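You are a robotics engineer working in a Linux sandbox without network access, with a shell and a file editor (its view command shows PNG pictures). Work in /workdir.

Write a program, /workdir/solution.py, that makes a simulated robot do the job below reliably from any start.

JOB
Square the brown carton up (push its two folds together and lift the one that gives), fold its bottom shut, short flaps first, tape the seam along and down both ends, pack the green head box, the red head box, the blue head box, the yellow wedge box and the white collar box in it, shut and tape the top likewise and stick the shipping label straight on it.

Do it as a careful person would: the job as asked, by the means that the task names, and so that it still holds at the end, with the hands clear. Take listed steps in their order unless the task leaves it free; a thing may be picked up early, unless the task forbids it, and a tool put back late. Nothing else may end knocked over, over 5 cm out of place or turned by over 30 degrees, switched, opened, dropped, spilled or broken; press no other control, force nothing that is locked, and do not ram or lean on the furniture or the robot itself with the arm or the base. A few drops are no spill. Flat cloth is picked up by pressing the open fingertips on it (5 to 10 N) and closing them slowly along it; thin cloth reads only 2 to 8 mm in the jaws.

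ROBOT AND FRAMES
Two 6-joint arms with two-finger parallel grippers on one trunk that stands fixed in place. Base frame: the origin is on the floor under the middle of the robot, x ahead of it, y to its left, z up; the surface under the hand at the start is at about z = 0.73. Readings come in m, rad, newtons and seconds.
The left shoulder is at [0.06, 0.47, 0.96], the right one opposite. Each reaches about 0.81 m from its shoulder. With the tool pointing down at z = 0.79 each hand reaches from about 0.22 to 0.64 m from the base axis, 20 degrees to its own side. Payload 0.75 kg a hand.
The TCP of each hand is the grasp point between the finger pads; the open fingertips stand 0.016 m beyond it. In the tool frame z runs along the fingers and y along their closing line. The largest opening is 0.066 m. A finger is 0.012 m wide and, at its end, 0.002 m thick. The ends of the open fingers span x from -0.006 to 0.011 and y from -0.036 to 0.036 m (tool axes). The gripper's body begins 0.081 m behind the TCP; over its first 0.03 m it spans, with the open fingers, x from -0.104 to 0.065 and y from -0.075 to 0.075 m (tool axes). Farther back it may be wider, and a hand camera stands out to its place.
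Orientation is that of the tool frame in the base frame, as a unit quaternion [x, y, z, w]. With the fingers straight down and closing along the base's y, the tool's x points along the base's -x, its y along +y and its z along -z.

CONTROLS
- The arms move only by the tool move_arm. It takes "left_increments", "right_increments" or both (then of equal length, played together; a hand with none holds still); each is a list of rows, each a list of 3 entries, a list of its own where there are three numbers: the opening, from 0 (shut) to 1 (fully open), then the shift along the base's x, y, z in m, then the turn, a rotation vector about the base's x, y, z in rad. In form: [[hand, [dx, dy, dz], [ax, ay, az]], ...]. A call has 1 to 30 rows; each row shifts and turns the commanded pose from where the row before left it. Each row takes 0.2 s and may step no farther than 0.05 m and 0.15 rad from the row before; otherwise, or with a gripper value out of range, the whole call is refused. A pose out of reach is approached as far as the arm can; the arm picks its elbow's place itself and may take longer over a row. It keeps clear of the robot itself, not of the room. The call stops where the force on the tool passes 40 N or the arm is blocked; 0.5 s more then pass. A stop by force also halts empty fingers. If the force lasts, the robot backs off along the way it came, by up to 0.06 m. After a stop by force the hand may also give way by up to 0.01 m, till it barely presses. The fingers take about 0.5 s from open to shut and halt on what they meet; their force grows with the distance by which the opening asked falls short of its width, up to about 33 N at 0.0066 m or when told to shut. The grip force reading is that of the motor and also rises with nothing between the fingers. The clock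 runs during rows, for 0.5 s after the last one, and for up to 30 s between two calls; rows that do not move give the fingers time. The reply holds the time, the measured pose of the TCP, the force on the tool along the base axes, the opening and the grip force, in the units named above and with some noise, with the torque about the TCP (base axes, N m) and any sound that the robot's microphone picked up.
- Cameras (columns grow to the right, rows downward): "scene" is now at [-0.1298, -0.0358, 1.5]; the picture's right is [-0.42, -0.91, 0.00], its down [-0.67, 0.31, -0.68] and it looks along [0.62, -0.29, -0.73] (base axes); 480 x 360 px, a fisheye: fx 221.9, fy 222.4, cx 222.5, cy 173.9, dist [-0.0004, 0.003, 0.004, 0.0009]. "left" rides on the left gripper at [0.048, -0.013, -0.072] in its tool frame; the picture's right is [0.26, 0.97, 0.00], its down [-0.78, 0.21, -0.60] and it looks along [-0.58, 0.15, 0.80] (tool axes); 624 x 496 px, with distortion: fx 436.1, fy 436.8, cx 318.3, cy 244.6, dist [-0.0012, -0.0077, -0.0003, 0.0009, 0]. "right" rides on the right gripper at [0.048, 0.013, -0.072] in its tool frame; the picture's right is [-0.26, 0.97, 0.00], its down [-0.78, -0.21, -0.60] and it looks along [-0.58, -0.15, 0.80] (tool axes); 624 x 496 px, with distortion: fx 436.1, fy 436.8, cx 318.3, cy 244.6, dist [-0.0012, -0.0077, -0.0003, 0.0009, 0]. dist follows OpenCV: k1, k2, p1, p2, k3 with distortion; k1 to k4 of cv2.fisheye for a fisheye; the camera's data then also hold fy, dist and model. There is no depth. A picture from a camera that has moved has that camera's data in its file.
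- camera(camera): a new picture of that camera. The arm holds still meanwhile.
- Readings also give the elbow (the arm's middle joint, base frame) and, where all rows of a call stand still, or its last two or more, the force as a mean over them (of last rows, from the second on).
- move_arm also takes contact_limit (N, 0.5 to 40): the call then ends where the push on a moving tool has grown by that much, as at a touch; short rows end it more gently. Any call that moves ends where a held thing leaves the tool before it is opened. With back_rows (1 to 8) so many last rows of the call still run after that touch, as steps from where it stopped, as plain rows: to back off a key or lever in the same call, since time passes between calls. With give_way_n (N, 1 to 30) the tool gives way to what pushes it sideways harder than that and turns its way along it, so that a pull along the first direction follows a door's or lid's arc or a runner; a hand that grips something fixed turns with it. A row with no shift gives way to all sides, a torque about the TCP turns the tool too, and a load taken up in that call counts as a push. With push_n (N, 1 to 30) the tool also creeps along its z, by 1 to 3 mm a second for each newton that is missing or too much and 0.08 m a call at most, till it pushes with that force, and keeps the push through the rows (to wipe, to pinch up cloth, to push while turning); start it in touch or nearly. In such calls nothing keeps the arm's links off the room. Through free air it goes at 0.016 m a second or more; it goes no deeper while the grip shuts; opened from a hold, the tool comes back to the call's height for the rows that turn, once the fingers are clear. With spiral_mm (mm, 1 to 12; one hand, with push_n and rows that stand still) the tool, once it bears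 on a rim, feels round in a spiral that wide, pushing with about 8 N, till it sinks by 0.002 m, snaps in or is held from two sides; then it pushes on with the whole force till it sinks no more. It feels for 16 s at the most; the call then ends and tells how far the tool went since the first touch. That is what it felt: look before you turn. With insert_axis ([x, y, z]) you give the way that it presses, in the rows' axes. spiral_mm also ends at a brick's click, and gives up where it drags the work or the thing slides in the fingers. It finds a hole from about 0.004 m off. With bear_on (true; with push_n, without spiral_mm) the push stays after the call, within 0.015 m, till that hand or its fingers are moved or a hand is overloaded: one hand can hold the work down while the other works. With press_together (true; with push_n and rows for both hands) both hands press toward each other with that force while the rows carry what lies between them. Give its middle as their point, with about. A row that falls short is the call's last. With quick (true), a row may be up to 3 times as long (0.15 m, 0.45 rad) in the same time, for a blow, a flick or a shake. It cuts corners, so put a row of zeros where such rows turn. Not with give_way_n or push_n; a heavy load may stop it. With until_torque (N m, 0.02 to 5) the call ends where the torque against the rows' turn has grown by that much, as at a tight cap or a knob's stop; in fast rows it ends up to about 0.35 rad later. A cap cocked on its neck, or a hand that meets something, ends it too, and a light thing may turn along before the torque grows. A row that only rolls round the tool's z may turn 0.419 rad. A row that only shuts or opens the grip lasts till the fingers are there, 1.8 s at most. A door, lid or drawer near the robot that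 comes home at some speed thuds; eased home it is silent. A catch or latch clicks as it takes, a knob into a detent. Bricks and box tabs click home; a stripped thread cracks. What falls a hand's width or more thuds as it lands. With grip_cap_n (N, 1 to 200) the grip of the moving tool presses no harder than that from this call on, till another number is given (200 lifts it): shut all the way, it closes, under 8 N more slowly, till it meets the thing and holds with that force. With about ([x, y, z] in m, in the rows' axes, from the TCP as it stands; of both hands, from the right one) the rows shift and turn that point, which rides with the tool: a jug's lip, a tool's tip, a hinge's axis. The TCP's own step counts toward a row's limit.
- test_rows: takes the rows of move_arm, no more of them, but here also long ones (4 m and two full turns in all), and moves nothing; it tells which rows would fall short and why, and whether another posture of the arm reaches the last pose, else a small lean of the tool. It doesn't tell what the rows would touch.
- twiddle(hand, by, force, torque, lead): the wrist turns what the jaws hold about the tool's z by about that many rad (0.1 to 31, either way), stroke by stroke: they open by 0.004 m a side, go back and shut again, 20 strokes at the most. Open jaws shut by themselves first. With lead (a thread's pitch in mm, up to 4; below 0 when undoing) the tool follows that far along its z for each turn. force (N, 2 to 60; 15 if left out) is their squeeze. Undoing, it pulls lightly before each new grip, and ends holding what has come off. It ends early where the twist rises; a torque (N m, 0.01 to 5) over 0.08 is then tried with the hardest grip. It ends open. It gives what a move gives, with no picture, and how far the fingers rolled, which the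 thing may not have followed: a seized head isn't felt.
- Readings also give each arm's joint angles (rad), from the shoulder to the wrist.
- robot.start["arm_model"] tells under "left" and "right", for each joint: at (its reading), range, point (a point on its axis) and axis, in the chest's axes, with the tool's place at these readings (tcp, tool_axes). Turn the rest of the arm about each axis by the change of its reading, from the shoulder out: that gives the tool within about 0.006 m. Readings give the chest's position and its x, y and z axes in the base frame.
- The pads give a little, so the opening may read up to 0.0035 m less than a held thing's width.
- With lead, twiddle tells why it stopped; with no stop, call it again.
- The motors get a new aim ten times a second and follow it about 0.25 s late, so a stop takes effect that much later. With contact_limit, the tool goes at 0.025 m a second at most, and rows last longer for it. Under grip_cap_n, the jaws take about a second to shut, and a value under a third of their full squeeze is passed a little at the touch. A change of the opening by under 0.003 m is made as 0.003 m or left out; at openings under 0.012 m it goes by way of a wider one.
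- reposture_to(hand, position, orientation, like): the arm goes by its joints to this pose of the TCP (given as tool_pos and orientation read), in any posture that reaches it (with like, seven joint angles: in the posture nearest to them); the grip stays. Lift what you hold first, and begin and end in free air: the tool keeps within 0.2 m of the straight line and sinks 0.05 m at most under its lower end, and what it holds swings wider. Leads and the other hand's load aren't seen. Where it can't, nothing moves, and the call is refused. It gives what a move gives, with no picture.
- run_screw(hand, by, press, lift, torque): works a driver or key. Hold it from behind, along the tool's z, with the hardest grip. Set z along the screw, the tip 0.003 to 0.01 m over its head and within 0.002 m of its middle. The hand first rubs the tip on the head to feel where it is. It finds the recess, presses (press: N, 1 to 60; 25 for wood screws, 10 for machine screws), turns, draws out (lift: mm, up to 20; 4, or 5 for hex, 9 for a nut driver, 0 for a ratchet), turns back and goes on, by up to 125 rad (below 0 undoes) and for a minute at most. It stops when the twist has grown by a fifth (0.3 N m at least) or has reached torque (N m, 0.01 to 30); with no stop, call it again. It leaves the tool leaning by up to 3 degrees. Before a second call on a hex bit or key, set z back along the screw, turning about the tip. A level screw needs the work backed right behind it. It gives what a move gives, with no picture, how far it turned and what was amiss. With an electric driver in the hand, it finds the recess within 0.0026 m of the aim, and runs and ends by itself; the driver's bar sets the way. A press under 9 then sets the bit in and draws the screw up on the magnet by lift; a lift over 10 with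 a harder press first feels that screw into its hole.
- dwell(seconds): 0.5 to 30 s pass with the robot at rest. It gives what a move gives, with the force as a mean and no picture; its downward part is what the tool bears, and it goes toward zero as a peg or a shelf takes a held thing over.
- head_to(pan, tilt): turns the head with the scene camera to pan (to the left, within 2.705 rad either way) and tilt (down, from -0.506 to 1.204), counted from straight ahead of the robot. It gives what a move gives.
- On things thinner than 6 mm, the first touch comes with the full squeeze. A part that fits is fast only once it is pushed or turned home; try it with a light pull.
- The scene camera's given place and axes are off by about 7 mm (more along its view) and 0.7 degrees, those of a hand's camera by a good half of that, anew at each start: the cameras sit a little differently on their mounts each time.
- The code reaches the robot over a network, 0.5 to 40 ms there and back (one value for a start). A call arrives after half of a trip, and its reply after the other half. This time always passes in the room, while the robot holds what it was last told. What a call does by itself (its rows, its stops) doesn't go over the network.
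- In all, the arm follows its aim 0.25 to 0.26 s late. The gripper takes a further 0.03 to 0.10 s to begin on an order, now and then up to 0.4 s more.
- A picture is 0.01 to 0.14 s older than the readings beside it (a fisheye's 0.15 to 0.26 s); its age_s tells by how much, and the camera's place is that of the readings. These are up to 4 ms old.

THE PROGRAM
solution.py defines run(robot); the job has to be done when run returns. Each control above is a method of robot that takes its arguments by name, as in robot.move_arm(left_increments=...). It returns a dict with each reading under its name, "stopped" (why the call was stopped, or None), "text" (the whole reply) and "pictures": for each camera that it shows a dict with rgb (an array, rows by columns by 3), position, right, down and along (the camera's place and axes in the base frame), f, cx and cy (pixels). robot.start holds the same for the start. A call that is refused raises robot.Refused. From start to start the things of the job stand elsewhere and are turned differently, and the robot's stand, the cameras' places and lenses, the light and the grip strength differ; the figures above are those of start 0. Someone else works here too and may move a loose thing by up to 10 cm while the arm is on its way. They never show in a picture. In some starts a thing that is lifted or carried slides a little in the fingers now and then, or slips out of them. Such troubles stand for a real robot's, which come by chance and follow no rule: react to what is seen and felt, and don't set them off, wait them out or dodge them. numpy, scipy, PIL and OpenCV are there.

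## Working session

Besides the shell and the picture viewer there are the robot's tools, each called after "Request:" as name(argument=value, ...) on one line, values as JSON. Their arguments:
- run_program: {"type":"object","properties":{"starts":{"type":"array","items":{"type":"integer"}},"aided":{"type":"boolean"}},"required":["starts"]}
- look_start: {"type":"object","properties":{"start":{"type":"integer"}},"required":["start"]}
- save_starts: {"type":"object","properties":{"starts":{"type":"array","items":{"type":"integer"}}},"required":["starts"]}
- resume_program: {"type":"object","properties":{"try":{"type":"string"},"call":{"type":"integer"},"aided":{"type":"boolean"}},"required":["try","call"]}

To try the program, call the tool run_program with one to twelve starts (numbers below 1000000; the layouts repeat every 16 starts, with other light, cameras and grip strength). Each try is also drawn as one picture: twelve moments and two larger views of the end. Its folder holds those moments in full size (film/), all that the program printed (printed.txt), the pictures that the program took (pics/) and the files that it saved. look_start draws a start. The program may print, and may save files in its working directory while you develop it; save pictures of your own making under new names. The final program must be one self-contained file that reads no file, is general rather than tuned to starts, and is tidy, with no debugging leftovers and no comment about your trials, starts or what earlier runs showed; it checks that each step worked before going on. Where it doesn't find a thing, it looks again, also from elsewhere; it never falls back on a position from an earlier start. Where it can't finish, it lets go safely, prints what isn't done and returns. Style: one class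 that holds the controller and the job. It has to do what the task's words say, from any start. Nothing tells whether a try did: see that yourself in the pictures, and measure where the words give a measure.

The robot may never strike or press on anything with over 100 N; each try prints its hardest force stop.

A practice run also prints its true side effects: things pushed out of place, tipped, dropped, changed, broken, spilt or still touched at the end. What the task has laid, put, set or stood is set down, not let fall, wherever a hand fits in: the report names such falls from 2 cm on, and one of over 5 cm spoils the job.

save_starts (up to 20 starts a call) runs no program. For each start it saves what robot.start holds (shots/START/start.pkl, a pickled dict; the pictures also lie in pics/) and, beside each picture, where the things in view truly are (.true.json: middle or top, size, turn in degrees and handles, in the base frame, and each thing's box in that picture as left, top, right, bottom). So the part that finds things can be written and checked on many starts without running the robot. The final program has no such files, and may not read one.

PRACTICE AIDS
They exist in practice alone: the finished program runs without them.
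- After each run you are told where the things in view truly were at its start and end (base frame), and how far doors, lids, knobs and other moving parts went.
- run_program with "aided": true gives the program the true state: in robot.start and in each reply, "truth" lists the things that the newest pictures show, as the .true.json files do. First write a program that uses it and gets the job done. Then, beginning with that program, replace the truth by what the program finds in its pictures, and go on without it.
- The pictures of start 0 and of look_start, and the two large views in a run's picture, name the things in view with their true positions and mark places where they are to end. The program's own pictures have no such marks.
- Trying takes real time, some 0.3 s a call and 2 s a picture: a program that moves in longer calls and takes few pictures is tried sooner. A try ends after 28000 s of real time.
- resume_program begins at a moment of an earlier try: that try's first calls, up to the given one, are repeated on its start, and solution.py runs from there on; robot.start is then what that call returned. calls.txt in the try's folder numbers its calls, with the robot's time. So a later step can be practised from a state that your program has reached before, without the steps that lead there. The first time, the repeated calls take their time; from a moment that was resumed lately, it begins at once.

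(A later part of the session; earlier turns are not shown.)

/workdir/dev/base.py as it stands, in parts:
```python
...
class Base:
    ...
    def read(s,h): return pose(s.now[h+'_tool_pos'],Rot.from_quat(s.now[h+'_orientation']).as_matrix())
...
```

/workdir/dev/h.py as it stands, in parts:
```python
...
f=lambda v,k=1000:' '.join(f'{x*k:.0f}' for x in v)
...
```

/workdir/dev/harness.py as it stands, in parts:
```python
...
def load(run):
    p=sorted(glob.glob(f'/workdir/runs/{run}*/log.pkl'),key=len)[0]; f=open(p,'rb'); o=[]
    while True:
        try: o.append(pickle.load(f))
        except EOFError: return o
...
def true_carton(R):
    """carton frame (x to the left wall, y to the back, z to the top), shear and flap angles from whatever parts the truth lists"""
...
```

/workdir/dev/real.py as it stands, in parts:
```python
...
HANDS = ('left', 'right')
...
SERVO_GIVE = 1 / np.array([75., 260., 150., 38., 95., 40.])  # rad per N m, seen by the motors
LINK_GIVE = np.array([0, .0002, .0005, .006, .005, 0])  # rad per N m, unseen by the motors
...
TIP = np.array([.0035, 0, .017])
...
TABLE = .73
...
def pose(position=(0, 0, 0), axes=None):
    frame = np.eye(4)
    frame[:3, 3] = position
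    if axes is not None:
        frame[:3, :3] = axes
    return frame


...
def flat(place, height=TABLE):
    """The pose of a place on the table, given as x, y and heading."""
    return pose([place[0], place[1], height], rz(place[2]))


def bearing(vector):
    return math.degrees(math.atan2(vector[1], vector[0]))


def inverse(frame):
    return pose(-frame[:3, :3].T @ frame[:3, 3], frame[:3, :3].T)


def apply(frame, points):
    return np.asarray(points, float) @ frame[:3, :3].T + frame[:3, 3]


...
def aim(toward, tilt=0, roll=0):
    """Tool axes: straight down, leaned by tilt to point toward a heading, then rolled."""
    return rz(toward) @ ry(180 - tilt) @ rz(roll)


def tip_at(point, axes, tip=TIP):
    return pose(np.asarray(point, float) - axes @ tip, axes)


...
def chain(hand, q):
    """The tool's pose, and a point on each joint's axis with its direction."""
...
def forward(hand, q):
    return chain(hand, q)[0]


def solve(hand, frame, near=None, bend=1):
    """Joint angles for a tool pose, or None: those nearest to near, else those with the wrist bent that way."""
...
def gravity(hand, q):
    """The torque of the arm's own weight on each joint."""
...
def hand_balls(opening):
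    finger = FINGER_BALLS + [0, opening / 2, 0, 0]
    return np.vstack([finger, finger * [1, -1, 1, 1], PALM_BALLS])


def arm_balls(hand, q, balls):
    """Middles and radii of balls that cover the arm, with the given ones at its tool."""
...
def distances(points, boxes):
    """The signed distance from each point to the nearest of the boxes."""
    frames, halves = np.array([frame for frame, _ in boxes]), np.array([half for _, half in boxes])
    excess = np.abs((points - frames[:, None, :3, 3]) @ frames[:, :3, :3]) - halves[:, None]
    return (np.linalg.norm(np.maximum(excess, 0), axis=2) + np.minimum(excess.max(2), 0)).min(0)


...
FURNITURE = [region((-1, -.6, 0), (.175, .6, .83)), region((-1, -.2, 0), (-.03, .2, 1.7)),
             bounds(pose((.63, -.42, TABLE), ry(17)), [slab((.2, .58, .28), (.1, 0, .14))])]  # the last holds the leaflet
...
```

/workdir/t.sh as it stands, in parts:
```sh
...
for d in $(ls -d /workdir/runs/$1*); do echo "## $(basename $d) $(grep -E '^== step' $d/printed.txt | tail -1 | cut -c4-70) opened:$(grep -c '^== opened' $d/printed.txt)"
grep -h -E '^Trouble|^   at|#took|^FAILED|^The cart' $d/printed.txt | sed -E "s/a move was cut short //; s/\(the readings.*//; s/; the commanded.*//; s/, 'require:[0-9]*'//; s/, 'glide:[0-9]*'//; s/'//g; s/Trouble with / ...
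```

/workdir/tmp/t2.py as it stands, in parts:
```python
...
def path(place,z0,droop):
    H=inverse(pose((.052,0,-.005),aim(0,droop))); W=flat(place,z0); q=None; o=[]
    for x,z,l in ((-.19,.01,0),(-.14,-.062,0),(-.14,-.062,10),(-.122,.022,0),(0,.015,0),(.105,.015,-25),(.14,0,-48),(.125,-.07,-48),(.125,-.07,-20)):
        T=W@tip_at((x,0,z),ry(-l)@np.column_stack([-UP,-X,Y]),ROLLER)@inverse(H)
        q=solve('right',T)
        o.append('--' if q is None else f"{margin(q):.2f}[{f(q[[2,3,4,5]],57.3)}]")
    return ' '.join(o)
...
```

```bash
cd /workdir; cat > tmp/pushes.py <<'E'
import sys; sys.path.insert(0,'dev')
from h import *
import os
class Fake:
    def __init__(s,t): s.truth=t
    def T(s): return {t['name']:t for t in s.truth}
for run in sys.argv[1:]:
  for d in sorted(glob.glob(f'runs/{run}*')):
    name=os.path.basename(d)
    try: L=load(name)
    except Exception: continue
    st=sorted(glob.glob(d+'/state_*.pkl'))
    S=pickle.load(open(st[0],'rb')) if st else None
    off=S.get('offsets') if S else None
    seq=[]; 
    def flush():
        global seq
        if len(seq)>1: 
            a=seq[min(2,len(seq)-1)]; mx=max(seq,key=lambda s:s['Fr'])
            print(name[:3],name[9:].ljust(2),seq[0]['n'],f"tl{a['tl']:.0f} tr{a['tr']:.0f} Lz{a['lz']:.1f}({seq[0]['lz']:.1f}) Rz{seq[0]['rz']:.1f},{seq[1]['rz']:.1f},{a['rz']:.1f} F{mx['Fr']:.0f} Ln{max(s['Fl'] for s in seq):.0f} h{a['h']:.0f} |",' '.join(f"{s['c']:.1f}/{s['t']:.1f}" for s in seq[:6]),'STOP'*any(s['stop'] for s in seq))
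        seq=[]
    for n,nm,kw,r in L:
        if nm!='move_arm' or 'truth' not in r or not('left_increments' in kw and 'right_increments' in kw) or 'push_n' in kw: flush(); continue
        try: C,sh,fl=harness.true_carton(Fake(r['truth']))
        except Exception: continue
        if sh is None or (not seq and (sh>5 or r['right_wrist_force'][1]>-4)) or (not seq and r['right_tool_pos'][2]>.775): continue
        o={}
        for h in HANDS:
            q=np.delete(np.array(r[h+'_joint angles']),2); T=pose(r[h+'_tool_pos'],Rotation.from_quat(r[h+'_orientation']).as_matrix())
            if off: T=forward(h,q+off[h]+LINK_GIVE*gravity(h,q))@inverse(forward(h,q))@T
            o[h]=T
        seq.append(dict(n=n,tl=np.degrees(np.arccos(-o['left'][2,2])),tr=np.degrees(np.arccos(-o['right'][2,2])),lz=(apply(o['left'],TIP)[2]-TABLE)*1e3,rz=(apply(o['right'],TIP)[2]-TABLE)*1e3,Fr=-r['right_wrist_force'][1],Fl=np.linalg.norm(r['left_wrist_force']),c=sh,t=np.degrees(np.arcsin(min(1,abs(C[2,0])))),h=bearing(C[:3,0]*np.sign(C[1,0])),stop=bool(r['stopped'])))
    flush()
E
python3 tmp/pushes.py 06 090 091 | cut -c1-140
```

```text
062 1  101 tl24 tr11 Lz1.6(2.2) Rz8.2,8.2,9.7 F29 Ln37 h92 | 2.0/0.1 2.0/0.1 2.0/0.4 2.0/1.0 2.0/2.6 2.0/5.1 STOP
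063 1  104 tl24 tr26 Lz0.9(1.3) Rz3.9,3.8,7.1 F20 Ln29 h91 | 2.0/0.4 2.0/0.4 2.0/0.4 2.0/0.1 STOP
063 1  122 tl23 tr26 Lz1.2(1.2) Rz4.6,4.4,7.1 F19 Ln26 h91 | 2.0/0.3 2.0/0.3 2.0/0.8 2.0/0.1 STOP
063 1  138 tl24 tr26 Lz5.7(5.4) Rz6.2,6.5,10.0 F32 Ln39 h90 | 2.0/0.1 2.0/0.1 2.2/0.7 6.7/0.1 10.8/0.2 15.6/0.1 
090 0  64 tl24 tr27 Lz2.0(2.5) Rz7.8,8.1,10.4 F27 Ln33 h90 | 2.0/0.0 2.1/0.0 2.9/0.0 6.0/0.0 10.5/0.0 14.9/0.1 
090 15 94 tl23 tr26 Lz0.9(1.4) Rz4.0,4.2,6.6 F30 Ln36 h91 | 2.0/0.1 2.0/0.4 2.0/0.4 2.0/1.9 2.0/3.6 2.0/5.7 STOP
090 15 129 tl23 tr27 Lz0.8(1.3) Rz4.1,3.7,7.2 F29 Ln36 h92 | 2.0/0.1 2.0/0.2 2.0/0.8 2.0/2.0 2.0/3.6 2.0/5.8 STOP
090 15 163 tl23 tr27 Lz0.9(1.3) Rz4.5,4.8,8.5 F28 Ln35 h90 | 2.0/0.2 2.0/0.2 2.0/0.5 2.6/1.5 10.5/0.1 15.5/0.2 
090 2  111 tl24 tr27 Lz1.1(1.4) Rz5.9,5.9,9.8 F28 Ln33 h88 | 2.0/0.3 2.0/0.6 2.0/1.0 2.0/2.0 2.0/3.8 2.0/5.6 STOP
090 2  146 tl23 tr27 Lz1.0(1.3) Rz3.6,3.9,6.5 F28 Ln36 h89 | 2.0/0.1 2.0/0.1 2.0/0.5 2.0/1.9 2.0/3.7 2.0/5.4 STOP
090 2  180 tl23 tr27 Lz1.1(1.3) Rz4.6,5.1,10.1 F27 Ln32 h89 | 2.0/0.3 2.0/0.3 2.0/1.1 2.0/2.4 2.0/3.7 2.0/5.7 STOP
090 2  215 tl24 tr27 Lz5.0(4.7) Rz5.5,5.7,9.5 F28 Ln33 h88 | 2.0/0.2 2.0/0.4 2.0/1.0 2.0/2.2 2.0/3.6 2.0/5.8 STOP
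090 2  248 tl23 tr26 Lz1.1(1.5) Rz8.7,9.0,13.0 F30 Ln36 h91 | 2.0/0.2 2.1/0.1 3.6/0.1 6.5/0.0 10.8/0.0 15.2/0.1 
090 4  148 tl23 tr26 Lz1.0(1.7) Rz6.2,6.3,11.1 F30 Ln36 h92 | 2.0/0.0 2.0/0.0 2.0/0.9 7.0/0.0 11.6/0.0 16.1/0.0 
090 8  101 tl23 tr27 Lz3.9(4.1) Rz2.5,2.7,4.9 F30 Ln36 h90 | 2.0/0.1 2.0/0.1 2.0/0.6 2.0/1.6 2.0/3.2 2.0/5.4 STOP
090 8  136 tl23 tr27 Lz4.0(4.0) Rz2.3,2.7,4.7 F31 Ln37 h90 | 2.0/0.1 2.0/0.1 2.0/0.4 2.0/1.7 2.0/3.2 2.0/5.4 STOP
090 8  169 tl23 tr26 Lz3.9(4.3) Rz5.8,5.9,8.3 F30 Ln36 h91 | 2.0/0.2 2.0/0.2 2.7/0.1 5.7/0.1 9.8/0.1 14.6/0.0 
091 15 97 tl30 tr18 Lz1.3(1.5) Rz5.0,5.3,5.8 F33 Ln37 h91 | 2.0/0.1 2.0/0.0 2.3/0.0 3.9/0.1 6.5/0.1 11.0/0.1 
091 19 93 tl29 tr18 Lz3.9(3.9) Rz5.2,5.2,6.1 F33 Ln39 h91 | 2.0/0.1 2.1/0.0 2.5/0.1 4.0/0.1 6.5/0.2 10.8/0.1 
091 2  137 tl30 tr19 Lz6.1(6.1) Rz6.7,7.4,8.0 F30 Ln32 h86 | 2.0/0.1 2.0/0.1 2.0/0.4 2.0/1.1 2.0/2.0 2.0/3.5 STOP
091 2  191 tl30 tr18 Lz2.7(2.5) Rz5.5,5.5,5.7 F25 Ln33 h94 | 2.0/0.2 2.0/0.2 2.0/0.2 2.0/0.1 STOP
091 2  217 tl30 tr18 Lz2.7(2.6) Rz5.9,5.8,7.0 F23 Ln32 h94 | 2.0/0.1 2.0/0.2 2.5/0.0 2.0/0.2 STOP
091 2  235 tl29 tr18 Lz2.7(2.5) Rz4.6,4.5,5.6 F27 Ln36 h94 | 2.0/0.2 2.0/0.2 2.3/0.0 2.0/0.1 STOP
091 2  261 tl30 tr18 Lz2.4(2.5) Rz6.1,6.0,7.0 F24 Ln31 h93 | 2.0/0.1 2.0/0.1 2.2/0.1 2.0/0.1 STOP
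091 2  279 tl30 tr18 Lz2.9(2.5) Rz4.7,4.6,4.9 F29 Ln36 h93 | 2.0/0.1 2.0/0.2 2.1/0.1 2.0/0.1 STOP
091 2  301 tl30 tr18 Lz2.8(2.3) Rz6.8,6.9,7.5 F26 Ln32 h93 | 2.0/0.1 2.0/0.1 2.0/0.2 2.0/0.1 STOP
091 2  319 tl30 tr18 Lz2.4(2.2) Rz4.8,5.0,6.5 F22 Ln32 h94 | 2.0/0.2 2.1/0.1 2.7/0.1 2.0/0.2 STOP
091 2  337 tl30 tr18 Lz2.5(2.5) Rz5.3,5.5,5.5 F25 Ln36 h94 | 2.0/0.2 2.1/0.1 2.1/0.0 2.0/0.1 STOP
091 2  364 tl30 tr18 Lz2.5(2.7) Rz4.6,5.1,5.8 F23 Ln32 h93 | 2.0/0.1 2.2/0.0 2.4/0.0 2.0/0.1 STOP
091 2  382 tl30 tr18 Lz2.2(2.1) Rz5.3,5.6,5.9 F23 Ln30 h93 | 2.0/0.1 2.1/0.1 2.2/0.0 2.0/0.1 STOP
091 2  400 tl30 tr18 Lz6.8(6.2) Rz4.7,5.2,5.4 F25 Ln36 h94 | 2.0/0.1 2.0/0.2 2.0/0.2 2.0/0.2 STOP
091 2  423 tl30 tr18 Lz2.8(2.4) Rz6.6,7.0,8.3 F23 Ln30 h94 | 2.0/0.2 2.2/0.0 2.7/0.0 2.0/0.2 STOP
091 2  440 tl30 tr18 Lz2.3(2.4) Rz4.9,4.9,5.4 F26 Ln37 h94 | 2.0/0.2 2.0/0.1 2.0/0.2 2.0/0.1 STOP
091 2  467 tl30 tr18 Lz2.5(2.3) Rz5.7,5.5,5.7 F25 Ln31 h92 | 2.0/0.1 2.0/0.1 2.1/0.1 2.0/0.1 STOP
091 2  485 tl30 tr18 Lz2.3(2.4) Rz5.4,5.7,6.6 F35 Ln40 h93 | 2.0/0.1 2.0/0.1 2.5/0.0 2.7/0.2 2.0/0.1 STOP
091 2  504 tl30 tr18 Lz2.2(2.0) Rz5.7,5.8,6.5 F25 Ln34 h93 | 2.0/0.1 2.0/0.1 2.2/0.1 2.0/0.1 STOP
091 2  522 tl29 tr18 Lz2.3(2.5) Rz5.2,5.3,6.3 F34 Ln40 h93 | 2.0/0.1 2.1/0.1 2.6/0.1 3.2/0.0 2.0/0.1 STOP
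091 22 130 tl30 tr19 Lz3.1(3.5) Rz4.6,6.3,9.1 F30 Ln38 h91 | 2.0/0.1 2.0/0.3 3.7/0.0 4.4/0.0 7.2/0.2 10.9/0.0 
091 23 150 tl30 tr18 Lz7.7(6.3) Rz5.0,5.1,5.8 F25 Ln36 h91 | 2.0/0.1 2.0/0.1 2.0/0.1 2.0/0.1 STOP
091 23 168 tl30 tr18 Lz5.7(6.2) Rz2.7,3.2,3.8 F32 Ln39 h89 | 2.0/0.1 2.0/0.1 2.0/0.4 2.0/0.8 2.0/0.1 STOP
091 23 205 tl30 tr19 Lz2.4(2.6) Rz4.3,4.3,5.3 F30 Ln31 h88 | 2.0/0.1 2.0/0.1 2.4/0.1 3.6/0.1 5.9/0.1 10.0/0.1 
091 25 107 tl29 tr18 Lz2.5(2.6) Rz3.0,3.1,3.6 F23 Ln32 h93 | 2.0/0.0 2.0/0.0 2.3/0.1 2.0/0.0 STOP
091 25 125 tl30 tr18 Lz2.3(2.3) Rz3.0,3.5,4.2 F23 Ln32 h93 | 2.0/0.0 2.1/0.0 2.4/0.1 2.0/0.0 STOP
091 25 143 tl30 tr18 Lz5.6(5.3) Rz3.7,3.6,3.6 F26 Ln36 h94 | 2.0/0.1 2.0/0.0 2.0/0.0 2.0/0.0 STOP
091 25 161 tl30 tr18 Lz2.6(2.3) Rz3.0,3.3,3.7 F24 Ln31 h93 | 2.0/0.0 2.1/0.1 2.3/0.0 2.0/0.0 STOP
091 25 179 tl30 tr18 Lz2.3(2.5) Rz1.9,2.4,3.0 F23 Ln31 h93 | 2.0/0.0 2.0/0.0 2.3/0.0 2.0/0.0 STOP
091 25 197 tl30 tr18 Lz2.6(2.6) Rz4.7,4.6,5.1 F23 Ln30 h92 | 2.0/0.0 2.0/0.0 2.2/0.1 2.0/0.0 STOP
091 25 228 tl29 tr19 Lz2.2(2.3) Rz4.7,4.7,5.3 F33 Ln39 h91 | 2.0/0.0 2.0/0.0 2.1/0.1 3.4/0.1 6.1/0.1 10.4/0.0 
091 26 100 tl33 tr22 Lz10.7(11.6) Rz17.2,27.5,40.1 F4 Ln13 h89 | 2.0/1.1 2.0/0.1 2.0/0.1 2.0/0.1 2.0/0.1 2.0/0.1 
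091 26 134 tl29 tr19 Lz3.5(3.5) Rz4.0,3.9,5.5 F32 Ln37 h90 | 2.0/0.1 2.0/0.1 2.6/0.1 4.0/0.0 6.8/0.0 10.4/0.2 
091 30 102 tl30 tr19 Lz1.1(1.5) Rz5.2,5.2,5.7 F33 Ln39 h90 | 2.0/0.1 2.0/0.1 2.3/0.1 4.0/0.1 6.4/0.1 10.0/0.1 
091 4  152 tl30 tr18 Lz2.4(2.1) Rz5.7,5.4,6.2 F22 Ln30 h92 | 2.0/0.0 2.0/0.0 2.0/0.1 2.0/0.0 STOP
091 4  169 tl29 tr18 Lz1.9(2.4) Rz7.4,7.5,8.4 F33 Ln39 h92 | 2.0/0.0 2.1/0.0 2.4/0.0 3.9/0.0 6.5/0.0 10.5/0.0 
091 5  107 tl30 tr18 Lz3.3(3.3) Rz4.5,4.7,4.7 F24 Ln39 h93 | 2.0/0.1 2.0/0.1 2.0/0.1 2.0/0.1 STOP
091 5  125 tl30 tr18 Lz7.1(6.7) Rz5.7,5.7,5.8 F25 Ln36 h92 | 2.0/0.1 2.0/0.1 2.0/0.1 2.0/0.1 STOP
091 5  152 tl29 tr19 Lz3.4(3.2) Rz5.5,5.7,6.5 F32 Ln40 h91 | 2.0/0.1 2.1/0.0 2.4/0.0 3.5/0.1 4.7/0.0 2.0/0.1 STOP
091 5  172 tl31 tr18 Lz7.1(7.1) Rz3.8,4.0,4.5 F25 Ln34 h90 | 2.0/0.1 2.0/0.1 2.0/0.1 2.0/0.1 STOP
091 5  198 tl31 tr18 Lz7.2(6.8) Rz5.5,5.6,5.5 F26 Ln37 h91 | 2.0/0.1 2.0/0.1 2.0/0.1 2.0/0.1 STOP
091 5  216 tl30 tr19 Lz3.3(3.3) Rz4.8,4.7,5.2 F32 Ln36 h90 | 2.0/0.1 2.0/0.1 2.1/0.0 3.9/0.0 6.0/0.0 9.9/0.0 
091 8  103 tl30 tr18 Lz4.7(4.6) Rz4.0,4.2,4.2 F23 Ln32 h92 | 2.0/0.1 2.0/0.1 2.2/0.2 2.0/0.1 STOP
091 8  121 tl30 tr18 Lz8.2(7.7) Rz5.5,5.6,5.5 F24 Ln30 h92 | 2.0/0.1 2.0/0.1 2.0/0.1 2.0/0.1 STOP
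091 8  147 tl30 tr19 Lz7.0(7.3) Rz5.5,5.7,7.0 F33 Ln38 h90 | 2.0/0.1 2.0/0.1 2.0/0.4 2.0/0.1 2.0/0.1 STOP
091 8  174 tl29 tr19 Lz4.4(4.5) Rz4.4,4.5,5.4 F33 Ln38 h89 | 2.0/0.1 2.0/0.1 2.4/0.1 3.6/0.1 6.3/0.1 10.4/0.2 
```

```bash
cd /workdir; cat > tmp/comp.py <<'E'
import sys; sys.path.insert(0,'dev')
from h import *
for hd in (88,92,95):
  base=flat([.335,-.145,hd])
  for hand,T in (('left',base@tip_at((.114,0,0),aim(180,31,-90))),('left',base@tip_at((.114,0,0),aim(180,45,-90))),('right',base@tip_at((-.264,0,.004),aim(0,17,90)))):
    q=solve(hand,T); tool,p,a=chain(hand,q); Jm=np.cross(a,apply(tool,TIP)-p).T
    C=Jm@np.diag(SERVO_GIVE)@Jm.T; C2=Jm@np.diag(SERVO_GIVE+LINK_GIVE)@Jm.T
    print(hd,hand,q.round(2),'dy',(C[:,1]*1e3).round(2),(C2[:,1]*1e3).round(2),'dz',(C[:,2]*1e3).round(2),'rot',np.degrees(a.T@np.diag(SERVO_GIVE+LINK_GIVE)@Jm.T[:,1]*25).round(1))
E
python3 tmp/comp.py; grep -B12 -A3 -E '^(137|138|139) 2' runs/091_start2/printed.txt | head -20 | cut -c1-180; python3 - <<'E'
import sys; sys.path.insert(0,'/workdir/dev')
import os; os.chdir('/workdir')
from h import *
for s,n0 in ((2,137),(8,121),(5,125),(5,172),(26,100),(15,97)):
    L=load(f'091_start{s}')
    print('##',s)
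    for n,nm,kw,r in L:
        if n0-14<n<n0 and 'left_increments' in kw and 'contact_limit' in kw or n==n0-1: print(n,r['left_tool_pos'],r['left_wrist_force'],(r['stopped'] or '')[:70])
E
```

```text
88 left [0.94 0.83 1.48 0.72 0.5  0.32] dy [ 1.23  2.06 -1.19] [ 1.14  2.19 -1.3 ] dz [ 0.79 -1.19  1.96] rot [5.7 1.3 1.8]
88 left [ 0.88  0.84  1.62  1.5   0.49 -0.48] dy [ 1.32  1.91 -1.15] [ 1.32  2.01 -1.26] dz [ 0.74 -1.15  2.  ] rot [5.  0.1 3.7]
88 right [-0.01  0.35  2.42  0.72  0.46 -0.63] dy [-0.34  1.27  0.09] [-0.42  1.38  0.13] dz [0.54 0.09 0.38] rot [3.  2.2 2.4]
92 left [0.96 0.81 1.53 0.72 0.44 0.39] dy [ 1.16  2.01 -1.19] [ 1.06  2.13 -1.3 ] dz [ 0.79 -1.19  1.94] rot [5.6 1.6 1.9]
92 left [ 0.91  0.81  1.68  1.65  0.43 -0.56] dy [ 1.31  1.91 -1.18] [ 1.32  2.01 -1.3 ] dz [ 0.7  -1.18  1.98] rot [5.3 0.2 4.2]
92 right [-0.01  0.39  2.34  0.63  0.52 -0.61] dy [-0.32  1.42  0.1 ] [-0.39  1.53  0.14] dz [0.58 0.1  0.43] rot [3.  2.1 2.1]
95 left [0.98 0.79 1.56 0.71 0.39 0.46] dy [ 1.11  1.98 -1.2 ] [ 1.01  2.09 -1.31] dz [ 0.8  -1.2   1.93] rot [5.6 1.8 2. ]
95 left [ 0.94  0.8   1.72  1.78  0.38 -0.63] dy [ 1.3   1.92 -1.21] [ 1.32  2.04 -1.34] dz [ 0.67 -1.21  1.98] rot [5.7 0.3 4.6]
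95 right [-0.    0.41  2.27  0.58  0.56 -0.6 ] dy [-0.3   1.55  0.11] [-0.36  1.66  0.15] dz [0.61 0.11 0.48] rot [3.1 1.9 2. ]
100 refind carton scene True 348 -144 84 err 5,7,1
105 dragged L(282 -62 738) e(10 -5 -3) F(1 -0 3) w0 R(338 -262 743) e(-2 3 -2) F(-6 -0 16) w0 | true(334 -228 737 h85 c2 t0) b[0 ? 0 0] err(6 10 -0 h-1) est c2 [0 0 0 0]
    true(333 -227 737 h85 c2 t0) b[0 ? 0 0] err(5 7 -0 h0) est c2 [0 0 0 0]
107 refind carton scene True 345 -145 85 err 5,7,0
114 dragged L(280 -63 738) e(8 -5 -3) F(2 -2 1) w0 R(337 -264 743) e(-2 1 -2) F(-7 -3 16) w0 | true(334 -227 737 h85 c2 t0) b[0 ? 0 0] err(5 7 -0 h-0) est c2 [0 0 0 0]
    true(334 -226 737 h86 c2 t0) b[0 ? 0 0] err(5 7 -0 h-0) est c2 [0 0 0 0]
116 refind carton scene True 345 -145 86 err 6,7,1
123 dragged L(292 -53 737) e(20 4 -4) F(3 5 7) w0 R(338 -265 743) e(-1 0 -2) F(-6 -2 17) w0 | true(334 -227 737 h86 c2 t0) b[0 ? 0 0] err(5 7 -0 h0) est c2 [0 0 0 0]
    true(332 -225 737 h88 c2 t0) b[0 ? 0 0] err(6 7 -0 h0) est c2 [0 0 0 0]
125 refind carton scene True 341 -144 88 err 6,6,0
== laid @125 t=209.7 real=377
136 ready L(347 -20 730) e(2 -2 3) F(-1 -0 0) w0 R(331 -418 736) e(-0 -0 1) F(-2 0 1) w0 | true(332 -225 737 h88 c2 t0) b[0 ? 0 0] err(6 7 -0 h0) est c2 [0 0 0 0]
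137 2 L(348 -33 736) e(9 4 8) F(-5 12 7) w0 R(331 -404 736) e(-0 3 2) F(-3 -9 1) w0 | true(334 -224 737 h88 c2 t0) b[0 ? 0 0] err(4 5 -0 h0) est c2 [0 0 0 0]
138 2 L(353 -32 736) e(21 14 7) F(-6 21 11) w0 R(333 -404 737) e(1 3 2) F(-3 -20 0) w0 | true(337 -223 736 h87 c2 t0) b[0 ? 0 0] err(1 4 -0 h1) est c2 [0 0 0 0]
139 2.5 L(360 -28 736) e(31 22 7) F(-5 28 15) w0 R(332 -401 737) e(0 6 1) F(-3 -30 -3) w0 | true(340 -219 737 h86 c2 t0) b[0 ? 0 0] err(-1 0 -1 h2) est c2 [0 0 0 0]
140 3.5 L(362 -27 736) e(33 23 6) F(-6 28 15) w0 R(332 -400 741) e(0 7 2) F(-3 -28 -3) w0 | true(340 -218 739 h85 c2 t1) t[0 ? 0 0] err(-2 -1 -3 h3) est c2 [0 0 0 0]
141 6 L(363 -27 736) e(34 23 7) F(-5 27 15) w0 R(333 -399 747) e(1 7 2) F(-2 -29 -4) w0 | true(342 -217 742 h85 c2 t2) b[0 ? 0 0] err(-4 -2 -6 h3) est c2 [0 0 0 0]
142 10 L(364 -27 736) e(34 23 7) F(-3 24 14) w0 R(334 -398 757) e(2 7 2) F(-1 -23 -3) w0 | true(343 -217 747 h86 c2 t4) b[0 ? 0 0] err(-5 -2 -11 h2) est c2 [0 0 0 0]
## 2
129 [0.358, -0.0166, 0.7505] [-0.7, -0.7, 1.8] stopped in row 7 (left hand): the force on the tool changed by as much
136 [0.3565, -0.0171, 0.751] [-0.6, -0.3, 0.1] 
## 8
112 [0.3501, -0.0122, 0.7483] [-0.8, -1.1, 0.8] stopped in row 7 (left hand): the force on the tool changed by as much
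120 [0.3495, -0.012, 0.7482] [-1.0, 2.1, 0.5] 
## 5
116 [0.3492, -0.0077, 0.7462] [-0.7, 0.0, 1.7] stopped in row 7 (left hand): the force on the tool changed by as much
124 [0.3488, -0.0072, 0.7461] [-1.7, 1.7, 0.0] 
## 5
163 [0.3531, -0.0066, 0.7461] [-0.1, -0.2, 0.9] stopped in row 7 (left hand): the force on the tool changed by as much
171 [0.3524, -0.0064, 0.7465] [-0.4, 1.6, 1.4] 
## 26
87 [0.3504, -0.0123, 0.7497] [0.5, -0.8, 0.8] stopped in row 6 (left hand): the force on the tool changed by as much
99 [0.3412, -0.0447, 0.7591] [-3.6, 7.2, 4.8] 
## 15
88 [0.3313, -0.005, 0.7362] [-1.1, 1.3, 2.1] stopped in row 7 (left hand): the force on the tool changed by as much
96 [0.3302, -0.0045, 0.7364] [-0.7, 0.8, 1.3] 
```

```bash
cd /workdir; for s in 15 5; do echo "## $s"; awk '/^== step 3/{c=1} /^== step 4/{c=0} c' runs/091_start$s/printed.txt | sed -E "s/ w[01]//g; s/'//g; s/left: /l/; s/right: /r/; s/ est c[0-9]*//" | cut -c1-200; done; for s in 15 19 22 23 25 26 30 4 5 8; do echo -n "$s: ";  awk '/^== step 2/{c=1} /^== at taping/{c=0} c' runs/091_start$s/printed.txt | grep ' see ' | sed -E 's/.*true\(([0-9]+) (-?[0-9]+) [0-9]+ h([0-9]+) c([0-9]+) t[0-9]+\) .(\[[^]]*\]).*/\1,\2,\3/' | tr '\n' ' '; grep -B1 '^== step 4' runs/091_start$s/printed.txt | head -1 | sed -E 's/.*\) .(\[[^]]*\]) err.*/\1/'; done
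```

```text
## 15
== step 3 standing it on its top @143 t=242.0 real=418
150 {l45, r45} L(287 17 920) e(2 1 -1) F(-2 11 3) R(325 -169 920) e(3 -1 -1) F(5 -6 3) | true(329 -75 854 h100 c90 t0) b[0 48 1 30] err(-4 3 -0 h1) [0 0 -0 0]
153 {l100, r100} L(287 2 896) e(-1 -2 1) F(0 1 7) R(316 -153 895) e(-4 3 -1) F(-1 -2 2) | true(324 -74 854 h100 c91 t0) b[0 100 1 97] err(1 2 0 h1) [0 0 -0 0]
154 {l150, r150} L(284 17 875) e(-2 1 2) F(4 -11 7) R(319 -170 873) e(-3 -2 -0) F(-1 6 4) | true(324 -71 855 h100 c92 t0) b[? 154 -6 158] err(2 -1 -1 h1) [0 0 -0 0]
156 {l80, r80} L(281 5 896) e(-6 -0 -10) F(2 -5 -1) R(314 -152 904) e(-5 6 -2) F(3 4 -0) | true(319 -66 854 h102 c90 t0) b[0 97 -2 98] err(6 -5 -0 h-1) [0 0 -0 0]
158 see 0.96 true(319 -66 854 h102 c90 t0) b[0 96 -2 96] err(-5 -3 -0 h2) [0 92 -0 92]
165 {l20, r20} L(251 -122 946) e(-4 -1 0) F(-8 3 -0) R(374 -20 943) e(0 -1 -3) F(7 1 -3) | true(307 -69 859 h95 c92 t2) b[23 96 25 96] err(7 -1 -5 h9) [0 92 -0 92]
168 {r50} L(255 -123 951) e(-0 -3 5) F(-6 0 -0) R(357 -59 934) e(-0 -0 -0) F(5 3 8) | true(299 -83 854 h100 c87 t0) b[34 96 33 96] err(15 13 -0 h4) [0 92 -0 92]
171 {r75} L(255 -123 951) e(0 -3 6) F(-6 -1 1) R(353 -64 922) e(7 -3 5) F(11 2 20) | true(290 -84 854 h99 c87 t0) b[37 96 40 96] err(24 15 0 h5) [0 92 -0 92]
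172 {r90} L(288 -112 952) e(32 8 6) F(0 1 -0) R(346 -66 911) e(3 -4 5) F(2 -1 28) | true(274 -88 853 h102 c87 t1) b[34 96 21 96] err(40 19 1 h2) [0 92 -0 92]
175 {l50} L(277 -74 931) e(6 6 -2) F(-2 2 0) R(345 -66 911) e(2 -4 5) F(2 -3 28) | true(274 -88 853 h102 c88 t1) b[35 96 21 96] err(40 19 1 h2) [53 92 -0 92]
177 {l75} L(280 -75 915) e(-2 2 -3) F(-5 11 8) R(345 -66 911) e(2 -4 5) F(5 -3 29) | true(274 -89 853 h102 c88 t1) b[35 96 24 96] err(40 19 1 h2) [53 92 -0 92]
178 {l90} L(282 -78 917) e(-3 -1 11) F(2 4 31) R(345 -66 911) e(1 -4 5) F(5 -1 28) | true(274 -89 853 h102 c88 t1) b[35 96 24 96] err(40 19 1 h2) [53 92 -0 92]
180 {l45, r45} L(279 -83 930) e(9 3 -6) F(1 -0 -2) R(337 -55 914) e(-21 -2 -22) F(5 1 -0) | true(264 -77 856 h97 c92 t1) b[27 96 22 96] err(50 7 -2 h7) [53 92 53 92]
182 see 0.91 true(300 -91 854 h79 c87 t0) b[17 96 22 96] err(5 6 -0 h9) [53 92 53 92]
## 5
== step 3 standing it on its top @268 t=405.4 real=707
276 {l45, r45} L(297 12 920) e(2 2 -1) F(-4 11 3) R(321 -177 920) e(-0 -2 -2) F(1 -10 3) | true(330 -78 854 h96 c92 t0) b[0 46 1 45] err(0 -1 -0 h2) [0 -0 -0 0]
279 {l100, r100} L(298 2 892) e(1 3 -3) F(-1 6 7) R(316 -161 895) e(-4 3 -0) F(3 4 3) | true(328 -78 854 h96 c92 t0) b[0 102 1 108] err(2 -1 -0 h2) [0 -0 -0 0]
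281 {l150, r150} L(295 15 873) e(1 4 -1) F(3 -8 2) R(321 -178 872) e(-0 -3 -2) F(-3 2 3) | true(328 -78 854 h97 c91 t0) b[0 158 -6 158] err(1 -1 -0 h1) [0 -0 -0 0]
283 {l80, r80} L(291 -1 896) e(-6 -1 -10) F(2 -5 -1) R(317 -158 904) e(-3 7 -2) F(3 3 -1) | true(323 -75 854 h100 c90 t0) b[0 97 -1 100] err(7 -4 -0 h-1) [0 -0 -0 0]
285 see 0.94 true(323 -75 854 h100 c90 t0) b[0 96 -1 97] err(5 -2 -0 h-1) [0 92 -0 92]
292 {l20, r20} L(261 -124 943) e(-2 -1 -3) F(-4 -7 -1) R(392 -34 943) e(1 -2 -3) F(6 0 -2) | true(322 -75 856 h91 c92 t1) b[21 96 29 97] err(5 -2 -2 h8) [0 92 -0 92]
294 {r50} L(262 -125 951) e(-1 -2 5) F(-5 -4 0) R(371 -68 938) e(-0 2 4) F(7 4 9) | true(310 -90 854 h94 c87 t0) b[34 96 34 97] err(17 12 -0 h5) [0 92 -0 92]
295 {r75} L(263 -125 951) e(-1 -2 5) F(-4 -5 1) R(364 -73 920) e(4 -1 3) F(2 2 11) | true(310 -89 854 h94 c87 t0) b[68 96 34 97] err(17 12 -0 h5) [0 92 -0 92]
296 {r90} L(264 -124 951) e(0 -1 6) F(-4 -5 2) R(361 -72 912) e(4 1 6) F(1 1 22) | true(311 -89 854 h94 c87 t0) b[90 96 34 97] err(16 12 -0 h5) [0 92 -0 92]
299 {l50} L(307 -74 935) e(23 10 1) F(5 10 8) R(357 -72 912) e(0 0 6) F(-2 -4 26) | true(307 -90 854 h94 c87 t0) b[90 96 40 97] err(20 12 0 h5) [53 92 -0 92]
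302 {l75} L(308 -77 918) e(13 5 1) F(12 2 12) R(345 -71 910) e(-12 2 4) F(-10 -9 28) | true(295 -90 852 h94 c89 t0) b[91 96 57 97] err(33 12 2 h5) [53 92 -0 92]
303 {l90} L(306 -79 906) e(9 4 -0) F(13 8 23) R(336 -68 908) e(-20 5 2) F(-12 -8 27) | true(287 -89 850 h95 c90 t0) b[91 100 67 98] err(40 11 4 h4) [53 92 -0 92]
305 {l45, r45} L(248 -99 916) e(-32 -9 -20) F(1 0 -3) R(357 -64 923) e(-15 1 -14) F(4 2 -0) | true(266 -103 855 h97 c87 t1) b[54 96 30 97] err(62 26 -1 h2) [53 92 53 92]
307 see 0.89 true(266 -104 853 h97 c87 t0) b[54 96 30 97] err(15 -2 1 h-6) [53 92 53 92]
15: 328,-73,100 319,-66,102 300,-91,79 288,-227,97 288,-227,97 [17 96 22 96]
19: 332,-73,100 324,-68,102 312,-72,96 303,-233,102 [53 97 53 97]
22: 332,-72,99 325,-58,91 343,-61,87 306,-233,102 [53 92 53 88]
23: 330,-75,97 321,-69,96 310,-79,91 302,-233,105 302,-233,105 [53 97 53 97]
25: 334,-78,98 329,-78,98 322,-81,93 305,-238,101 [53 93 53 92]
26: 329,-79,97 319,-74,97 313,-85,92 301,-236,101 [53 96 53 97]
30: 325,-77,98 319,-75,99 305,-82,92 295,-238,102 [53 96 53 96]
4: 332,-76,99 325,-70,102 313,-77,99 306,-236,102 [53 95 53 97]
5: 329,-75,97 323,-75,100 266,-104,97 287,-239,107 [54 96 30 97]
8: 330,-78,98 320,-69,85 325,-74,83 300,-237,97 [53 96 53 88]
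```

```bash
cd /workdir; cat > tmp/body.py <<'E'
import sys; sys.path.insert(0,'dev')
from h import *
import os
seen=0
for d in sorted(glob.glob('runs/0[5-9]*')):
    name=os.path.basename(d)
    if not os.path.exists(d+'/printed.txt') or "robot's body" not in open(d+'/printed.txt').read(): continue
    try: L=load(name)
    except Exception: continue
    for n,nm,kw,r in L:
        for k in r:
            if 'out of reach' in k and 'body' in str(r[k]) and nm=='move_arm':
                h=k.split()[0]; q=np.delete(np.array(r[h+'_joint angles']),2); P,rad=arm_balls(h,q,hand_balls(r[h+'_width'])); D=distances(P,FURNITURE[:2])-rad; i=D.argmin()
                T=forward(h,q)
                print(name[:3],n,h[0],f(T[:3,3]),'z',f(T[:3,2],100),'x',f(T[:3,0],100),f'w{r[h+"_width"]*1e3:.0f} gap{D[i]*1e3:.0f} ball{i}({f(P[i])})',str(r[k]).split('short by')[1][:8])
E
python3 tmp/body.py | tail -32; python3 -c "
import pickle; s=pickle.load(open('/workdir/shots/0/start.pkl','rb')); print(s['arm_model'].keys(), [k for k in s])"
```

```text
058 124 l 134 -115 851 z -4 -29 -96 x -100 4 3 w0 gap4 ball0(130 -116 840)  0.035 m
075 283 l 268 -69 878 z 26 -96 -7 x 27 1 96 w0 gap8 ball18(217 34 803)  0.012 m
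076 316 l 172 -60 861 z -2 -50 -86 x -9 86 -50 w0 gap13 ball0(173 -62 849)  0.009 m
090 78 r 202 -160 781 z -8 -9 -99 x -100 3 8 w0 gap14 ball7(209 -171 832)  0.01 m 
091 190 l 238 -115 849 z 13 -98 -14 x -50 6 -86 w0 gap-1 ball21(192 -36 823)  0.015 m
091 201 l 223 6 875 z 6 -99 -11 x -55 6 -84 w0 gap1 ball21(180 87 849)  0.004 m
091 217 l 252 -113 851 z 16 -98 -14 x -50 4 -86 w0 gap10 ball21(203 -35 825)  0.014 m
091 297 l 240 -121 843 z 14 -98 -10 x -48 2 -88 w0 gap-0 ball21(193 -43 813)  0.004 m
091 308 l 222 13 867 z -3 -99 -14 x -51 13 -85 w0 gap-1 ball21(188 98 842)  0.014 m
091 468 l 238 -31 853 z 17 -43 -88 x -22 86 -46 w36 gap36 ball5(214 -33 855)  0.021 m
091 31 l 213 163 805 z 30 4 -95 x -95 -9 -30 w66 gap11 ball2(201 206 830)  0.005 m
091 38 l 211 161 807 z 30 4 -95 x -95 -9 -30 w66 gap9 ball2(199 204 831)  0.004 m
091 462 l 192 -151 869 z 48 -87 -14 x -52 -16 -84 w0 gap-17 ball20(136 -84 831)  0.022 m
dict_keys(['left', 'right']) ['stopped', 'text', 'time_s', 'left_tool_pos', 'left_orientation', 'left_wrist_force', 'left_torque', 'left_width', 'left_grip_force', 'left_joint angles', 'left_elbow', 'right_tool_pos', 'right_orientation', 'right_wrist_force', 'right_torque', 'right_width', 'right_grip_force', 'right_joint angles', 'right_elbow', 'chest position', 'chest axes', 'head pan, tilt', 'pictures', 'arm_model']
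```

```bash
cd /workdir; python3 - <<'E'
import sys; sys.path.insert(0,'dev')
from h import *
L=load('091_start45')
for n,nm,kw,r in L:
    if 29<n<46 and nm!='camera': print(n,nm,[k[:1] for k in kw if 'incr' in k],len(kw.get('right_increments',kw.get('left_increments',[]))),'R',r['right_tool_pos'],r['right_joint angles'],r['right_wrist_force'],r['right_elbow'],(r['stopped'] or '')[:60])
print([ (n,kw) for n,nm,kw,r in L if n==43])
for t in L[28][3]['truth']: 
    if 'carton' not in t['name']: print(t['name'],t.get('centre'),t.get('yaw'))
E
ls runs/091_start45/film
```

```text
30 move_arm ['r'] 1 R [0.2122, -0.6976, 1.0508] [-0.958, -0.258, 0.0, 1.88, -0.031, 1.555, -0.054] [-1.2, 7.2, 4.5] [0.0491, -0.4542, 1.265] 
31 move_arm ['l'] 15 R [0.2119, -0.6976, 1.0507] [-0.958, -0.258, 0.0, 1.88, -0.033, 1.557, -0.052] [-2.0, 7.5, 4.2] [0.0491, -0.4542, 1.265] 
32 move_arm ['l'] 5 R [0.2119, -0.6976, 1.0507] [-0.958, -0.258, 0.0, 1.88, -0.033, 1.557, -0.052] [-2.1, 7.4, 4.6] [0.0491, -0.4542, 1.265] 
33 move_arm ['r'] 5 R [0.212, -0.697, 1.1198] [-0.958, -0.241, 0.0, 1.632, -0.033, 1.792, -0.056] [-2.5, 5.5, -3.5] [0.052, -0.4591, 1.2662] 
34 reposture_to [] 0 R [0.2119, -0.6971, 1.1208] [-0.958, -0.241, 0.0, 1.628, -0.033, 1.794, -0.056] [-1.5, 4.1, -3.9] [0.052, -0.4591, 1.2662] 
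35 move_arm ['l'] 13 R [0.2122, -0.6973, 1.1213] [-0.956, -0.241, 0.0, 1.627, -0.033, 1.796, -0.056] [-1.8, 2.5, -2.7] [0.052, -0.4591, 1.2662] 
36 move_arm ['r'] 2 R [0.2111, -0.6968, 1.0536] [-0.955, -0.265, 0.0, 1.876, -0.038, 1.562, -0.033] [0.9, -0.2, 1.4] [0.048, -0.4531, 1.265] 
38 move_arm ['l'] 15 R [0.2108, -0.6968, 1.0516] [-0.956, -0.265, 0.0, 1.883, -0.038, 1.557, -0.033] [0.4, -0.6, 0.8] [0.048, -0.4531, 1.265] 
39 move_arm ['l'] 5 R [0.2107, -0.6968, 1.0515] [-0.956, -0.265, 0.0, 1.883, -0.038, 1.557, -0.033] [1.4, -0.9, 1.4] [0.048, -0.4531, 1.265] 
40 move_arm ['r'] 5 R [0.2098, -0.6963, 1.1223] [-0.958, -0.25, 0.0, 1.632, -0.038, 1.794, -0.03] [-1.1, 3.9, -2.9] [0.0499, -0.4561, 1.2649] 
41 reposture_to [] 0 R [0.2096, -0.6961, 1.1226] [-0.958, -0.25, 0.0, 1.63, -0.038, 1.798, -0.03] [-1.7, 3.7, -2.8] [0.0508, -0.4569, 1.2649] 
42 move_arm ['l'] 14 R [0.2097, -0.6961, 1.1229] [-0.958, -0.248, 0.0, 1.628, -0.038, 1.798, -0.03] [-1.7, 3.7, -2.5] [0.0508, -0.4569, 1.2649] 
43 move_arm ['r'] 2 R [0.2113, -0.6973, 1.0943] [-0.956, -0.264, 0.0, 1.738, -0.037, 1.693, -0.04] [-1.7, 1.7, -2.3] [0.0481, -0.453, 1.265] stopped in row 2 (right hand): the force on the tool passed 
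44 move_arm ['l'] 5 R [0.2113, -0.6974, 1.0949] [-0.956, -0.264, 0.0, 1.735, -0.038, 1.695, -0.04] [-0.9, 2.4, -1.7] [0.0481, -0.453, 1.265] 
45 move_arm ['r'] 5 R [0.2124, -0.6992, 1.1716] [-0.956, -0.213, 0.0, 1.424, -0.04, 1.934, -0.037] [-2.3, 2.5, -3.4] [0.0569, -0.4661, 1.266] 
[(43, {'right_increments': [[1.0, [0.0003381600864391099, -0.0026729657562053477, -0.038008257009471524], [0.006673451448043519, 0.003318993041456376, -0.0015050467674944774]], [1.0, [-0.002367183946165835, 0.0013984962912793053, -0.03840608284085878], [0.007039185500521725, 0.002771123164829933, -0.0019147432478474641]]]})]
green head box [0.298, 0.166, 0.745] -179.0
red head box [0.464, 0.11, 0.746] -108.0
blue head box [0.433, 0.22, 0.747] -165.0
yellow wedge box [0.577, 0.127, 0.745] 81.0
white collar box [0.541, 0.269, 0.744] 59.0
shipping label [0.585, 0.005, 0.805] -90.0
red tape gun [0.409, -0.501, 0.759] 10.0
00_0s.png
01_11s.png
02_16s.png
03_24s.png
04_36s.png
05_55s.png
06_71s.png
07_86s.png
08_93s.png
09_98s.png
10_110s.png
11_117s.png
```

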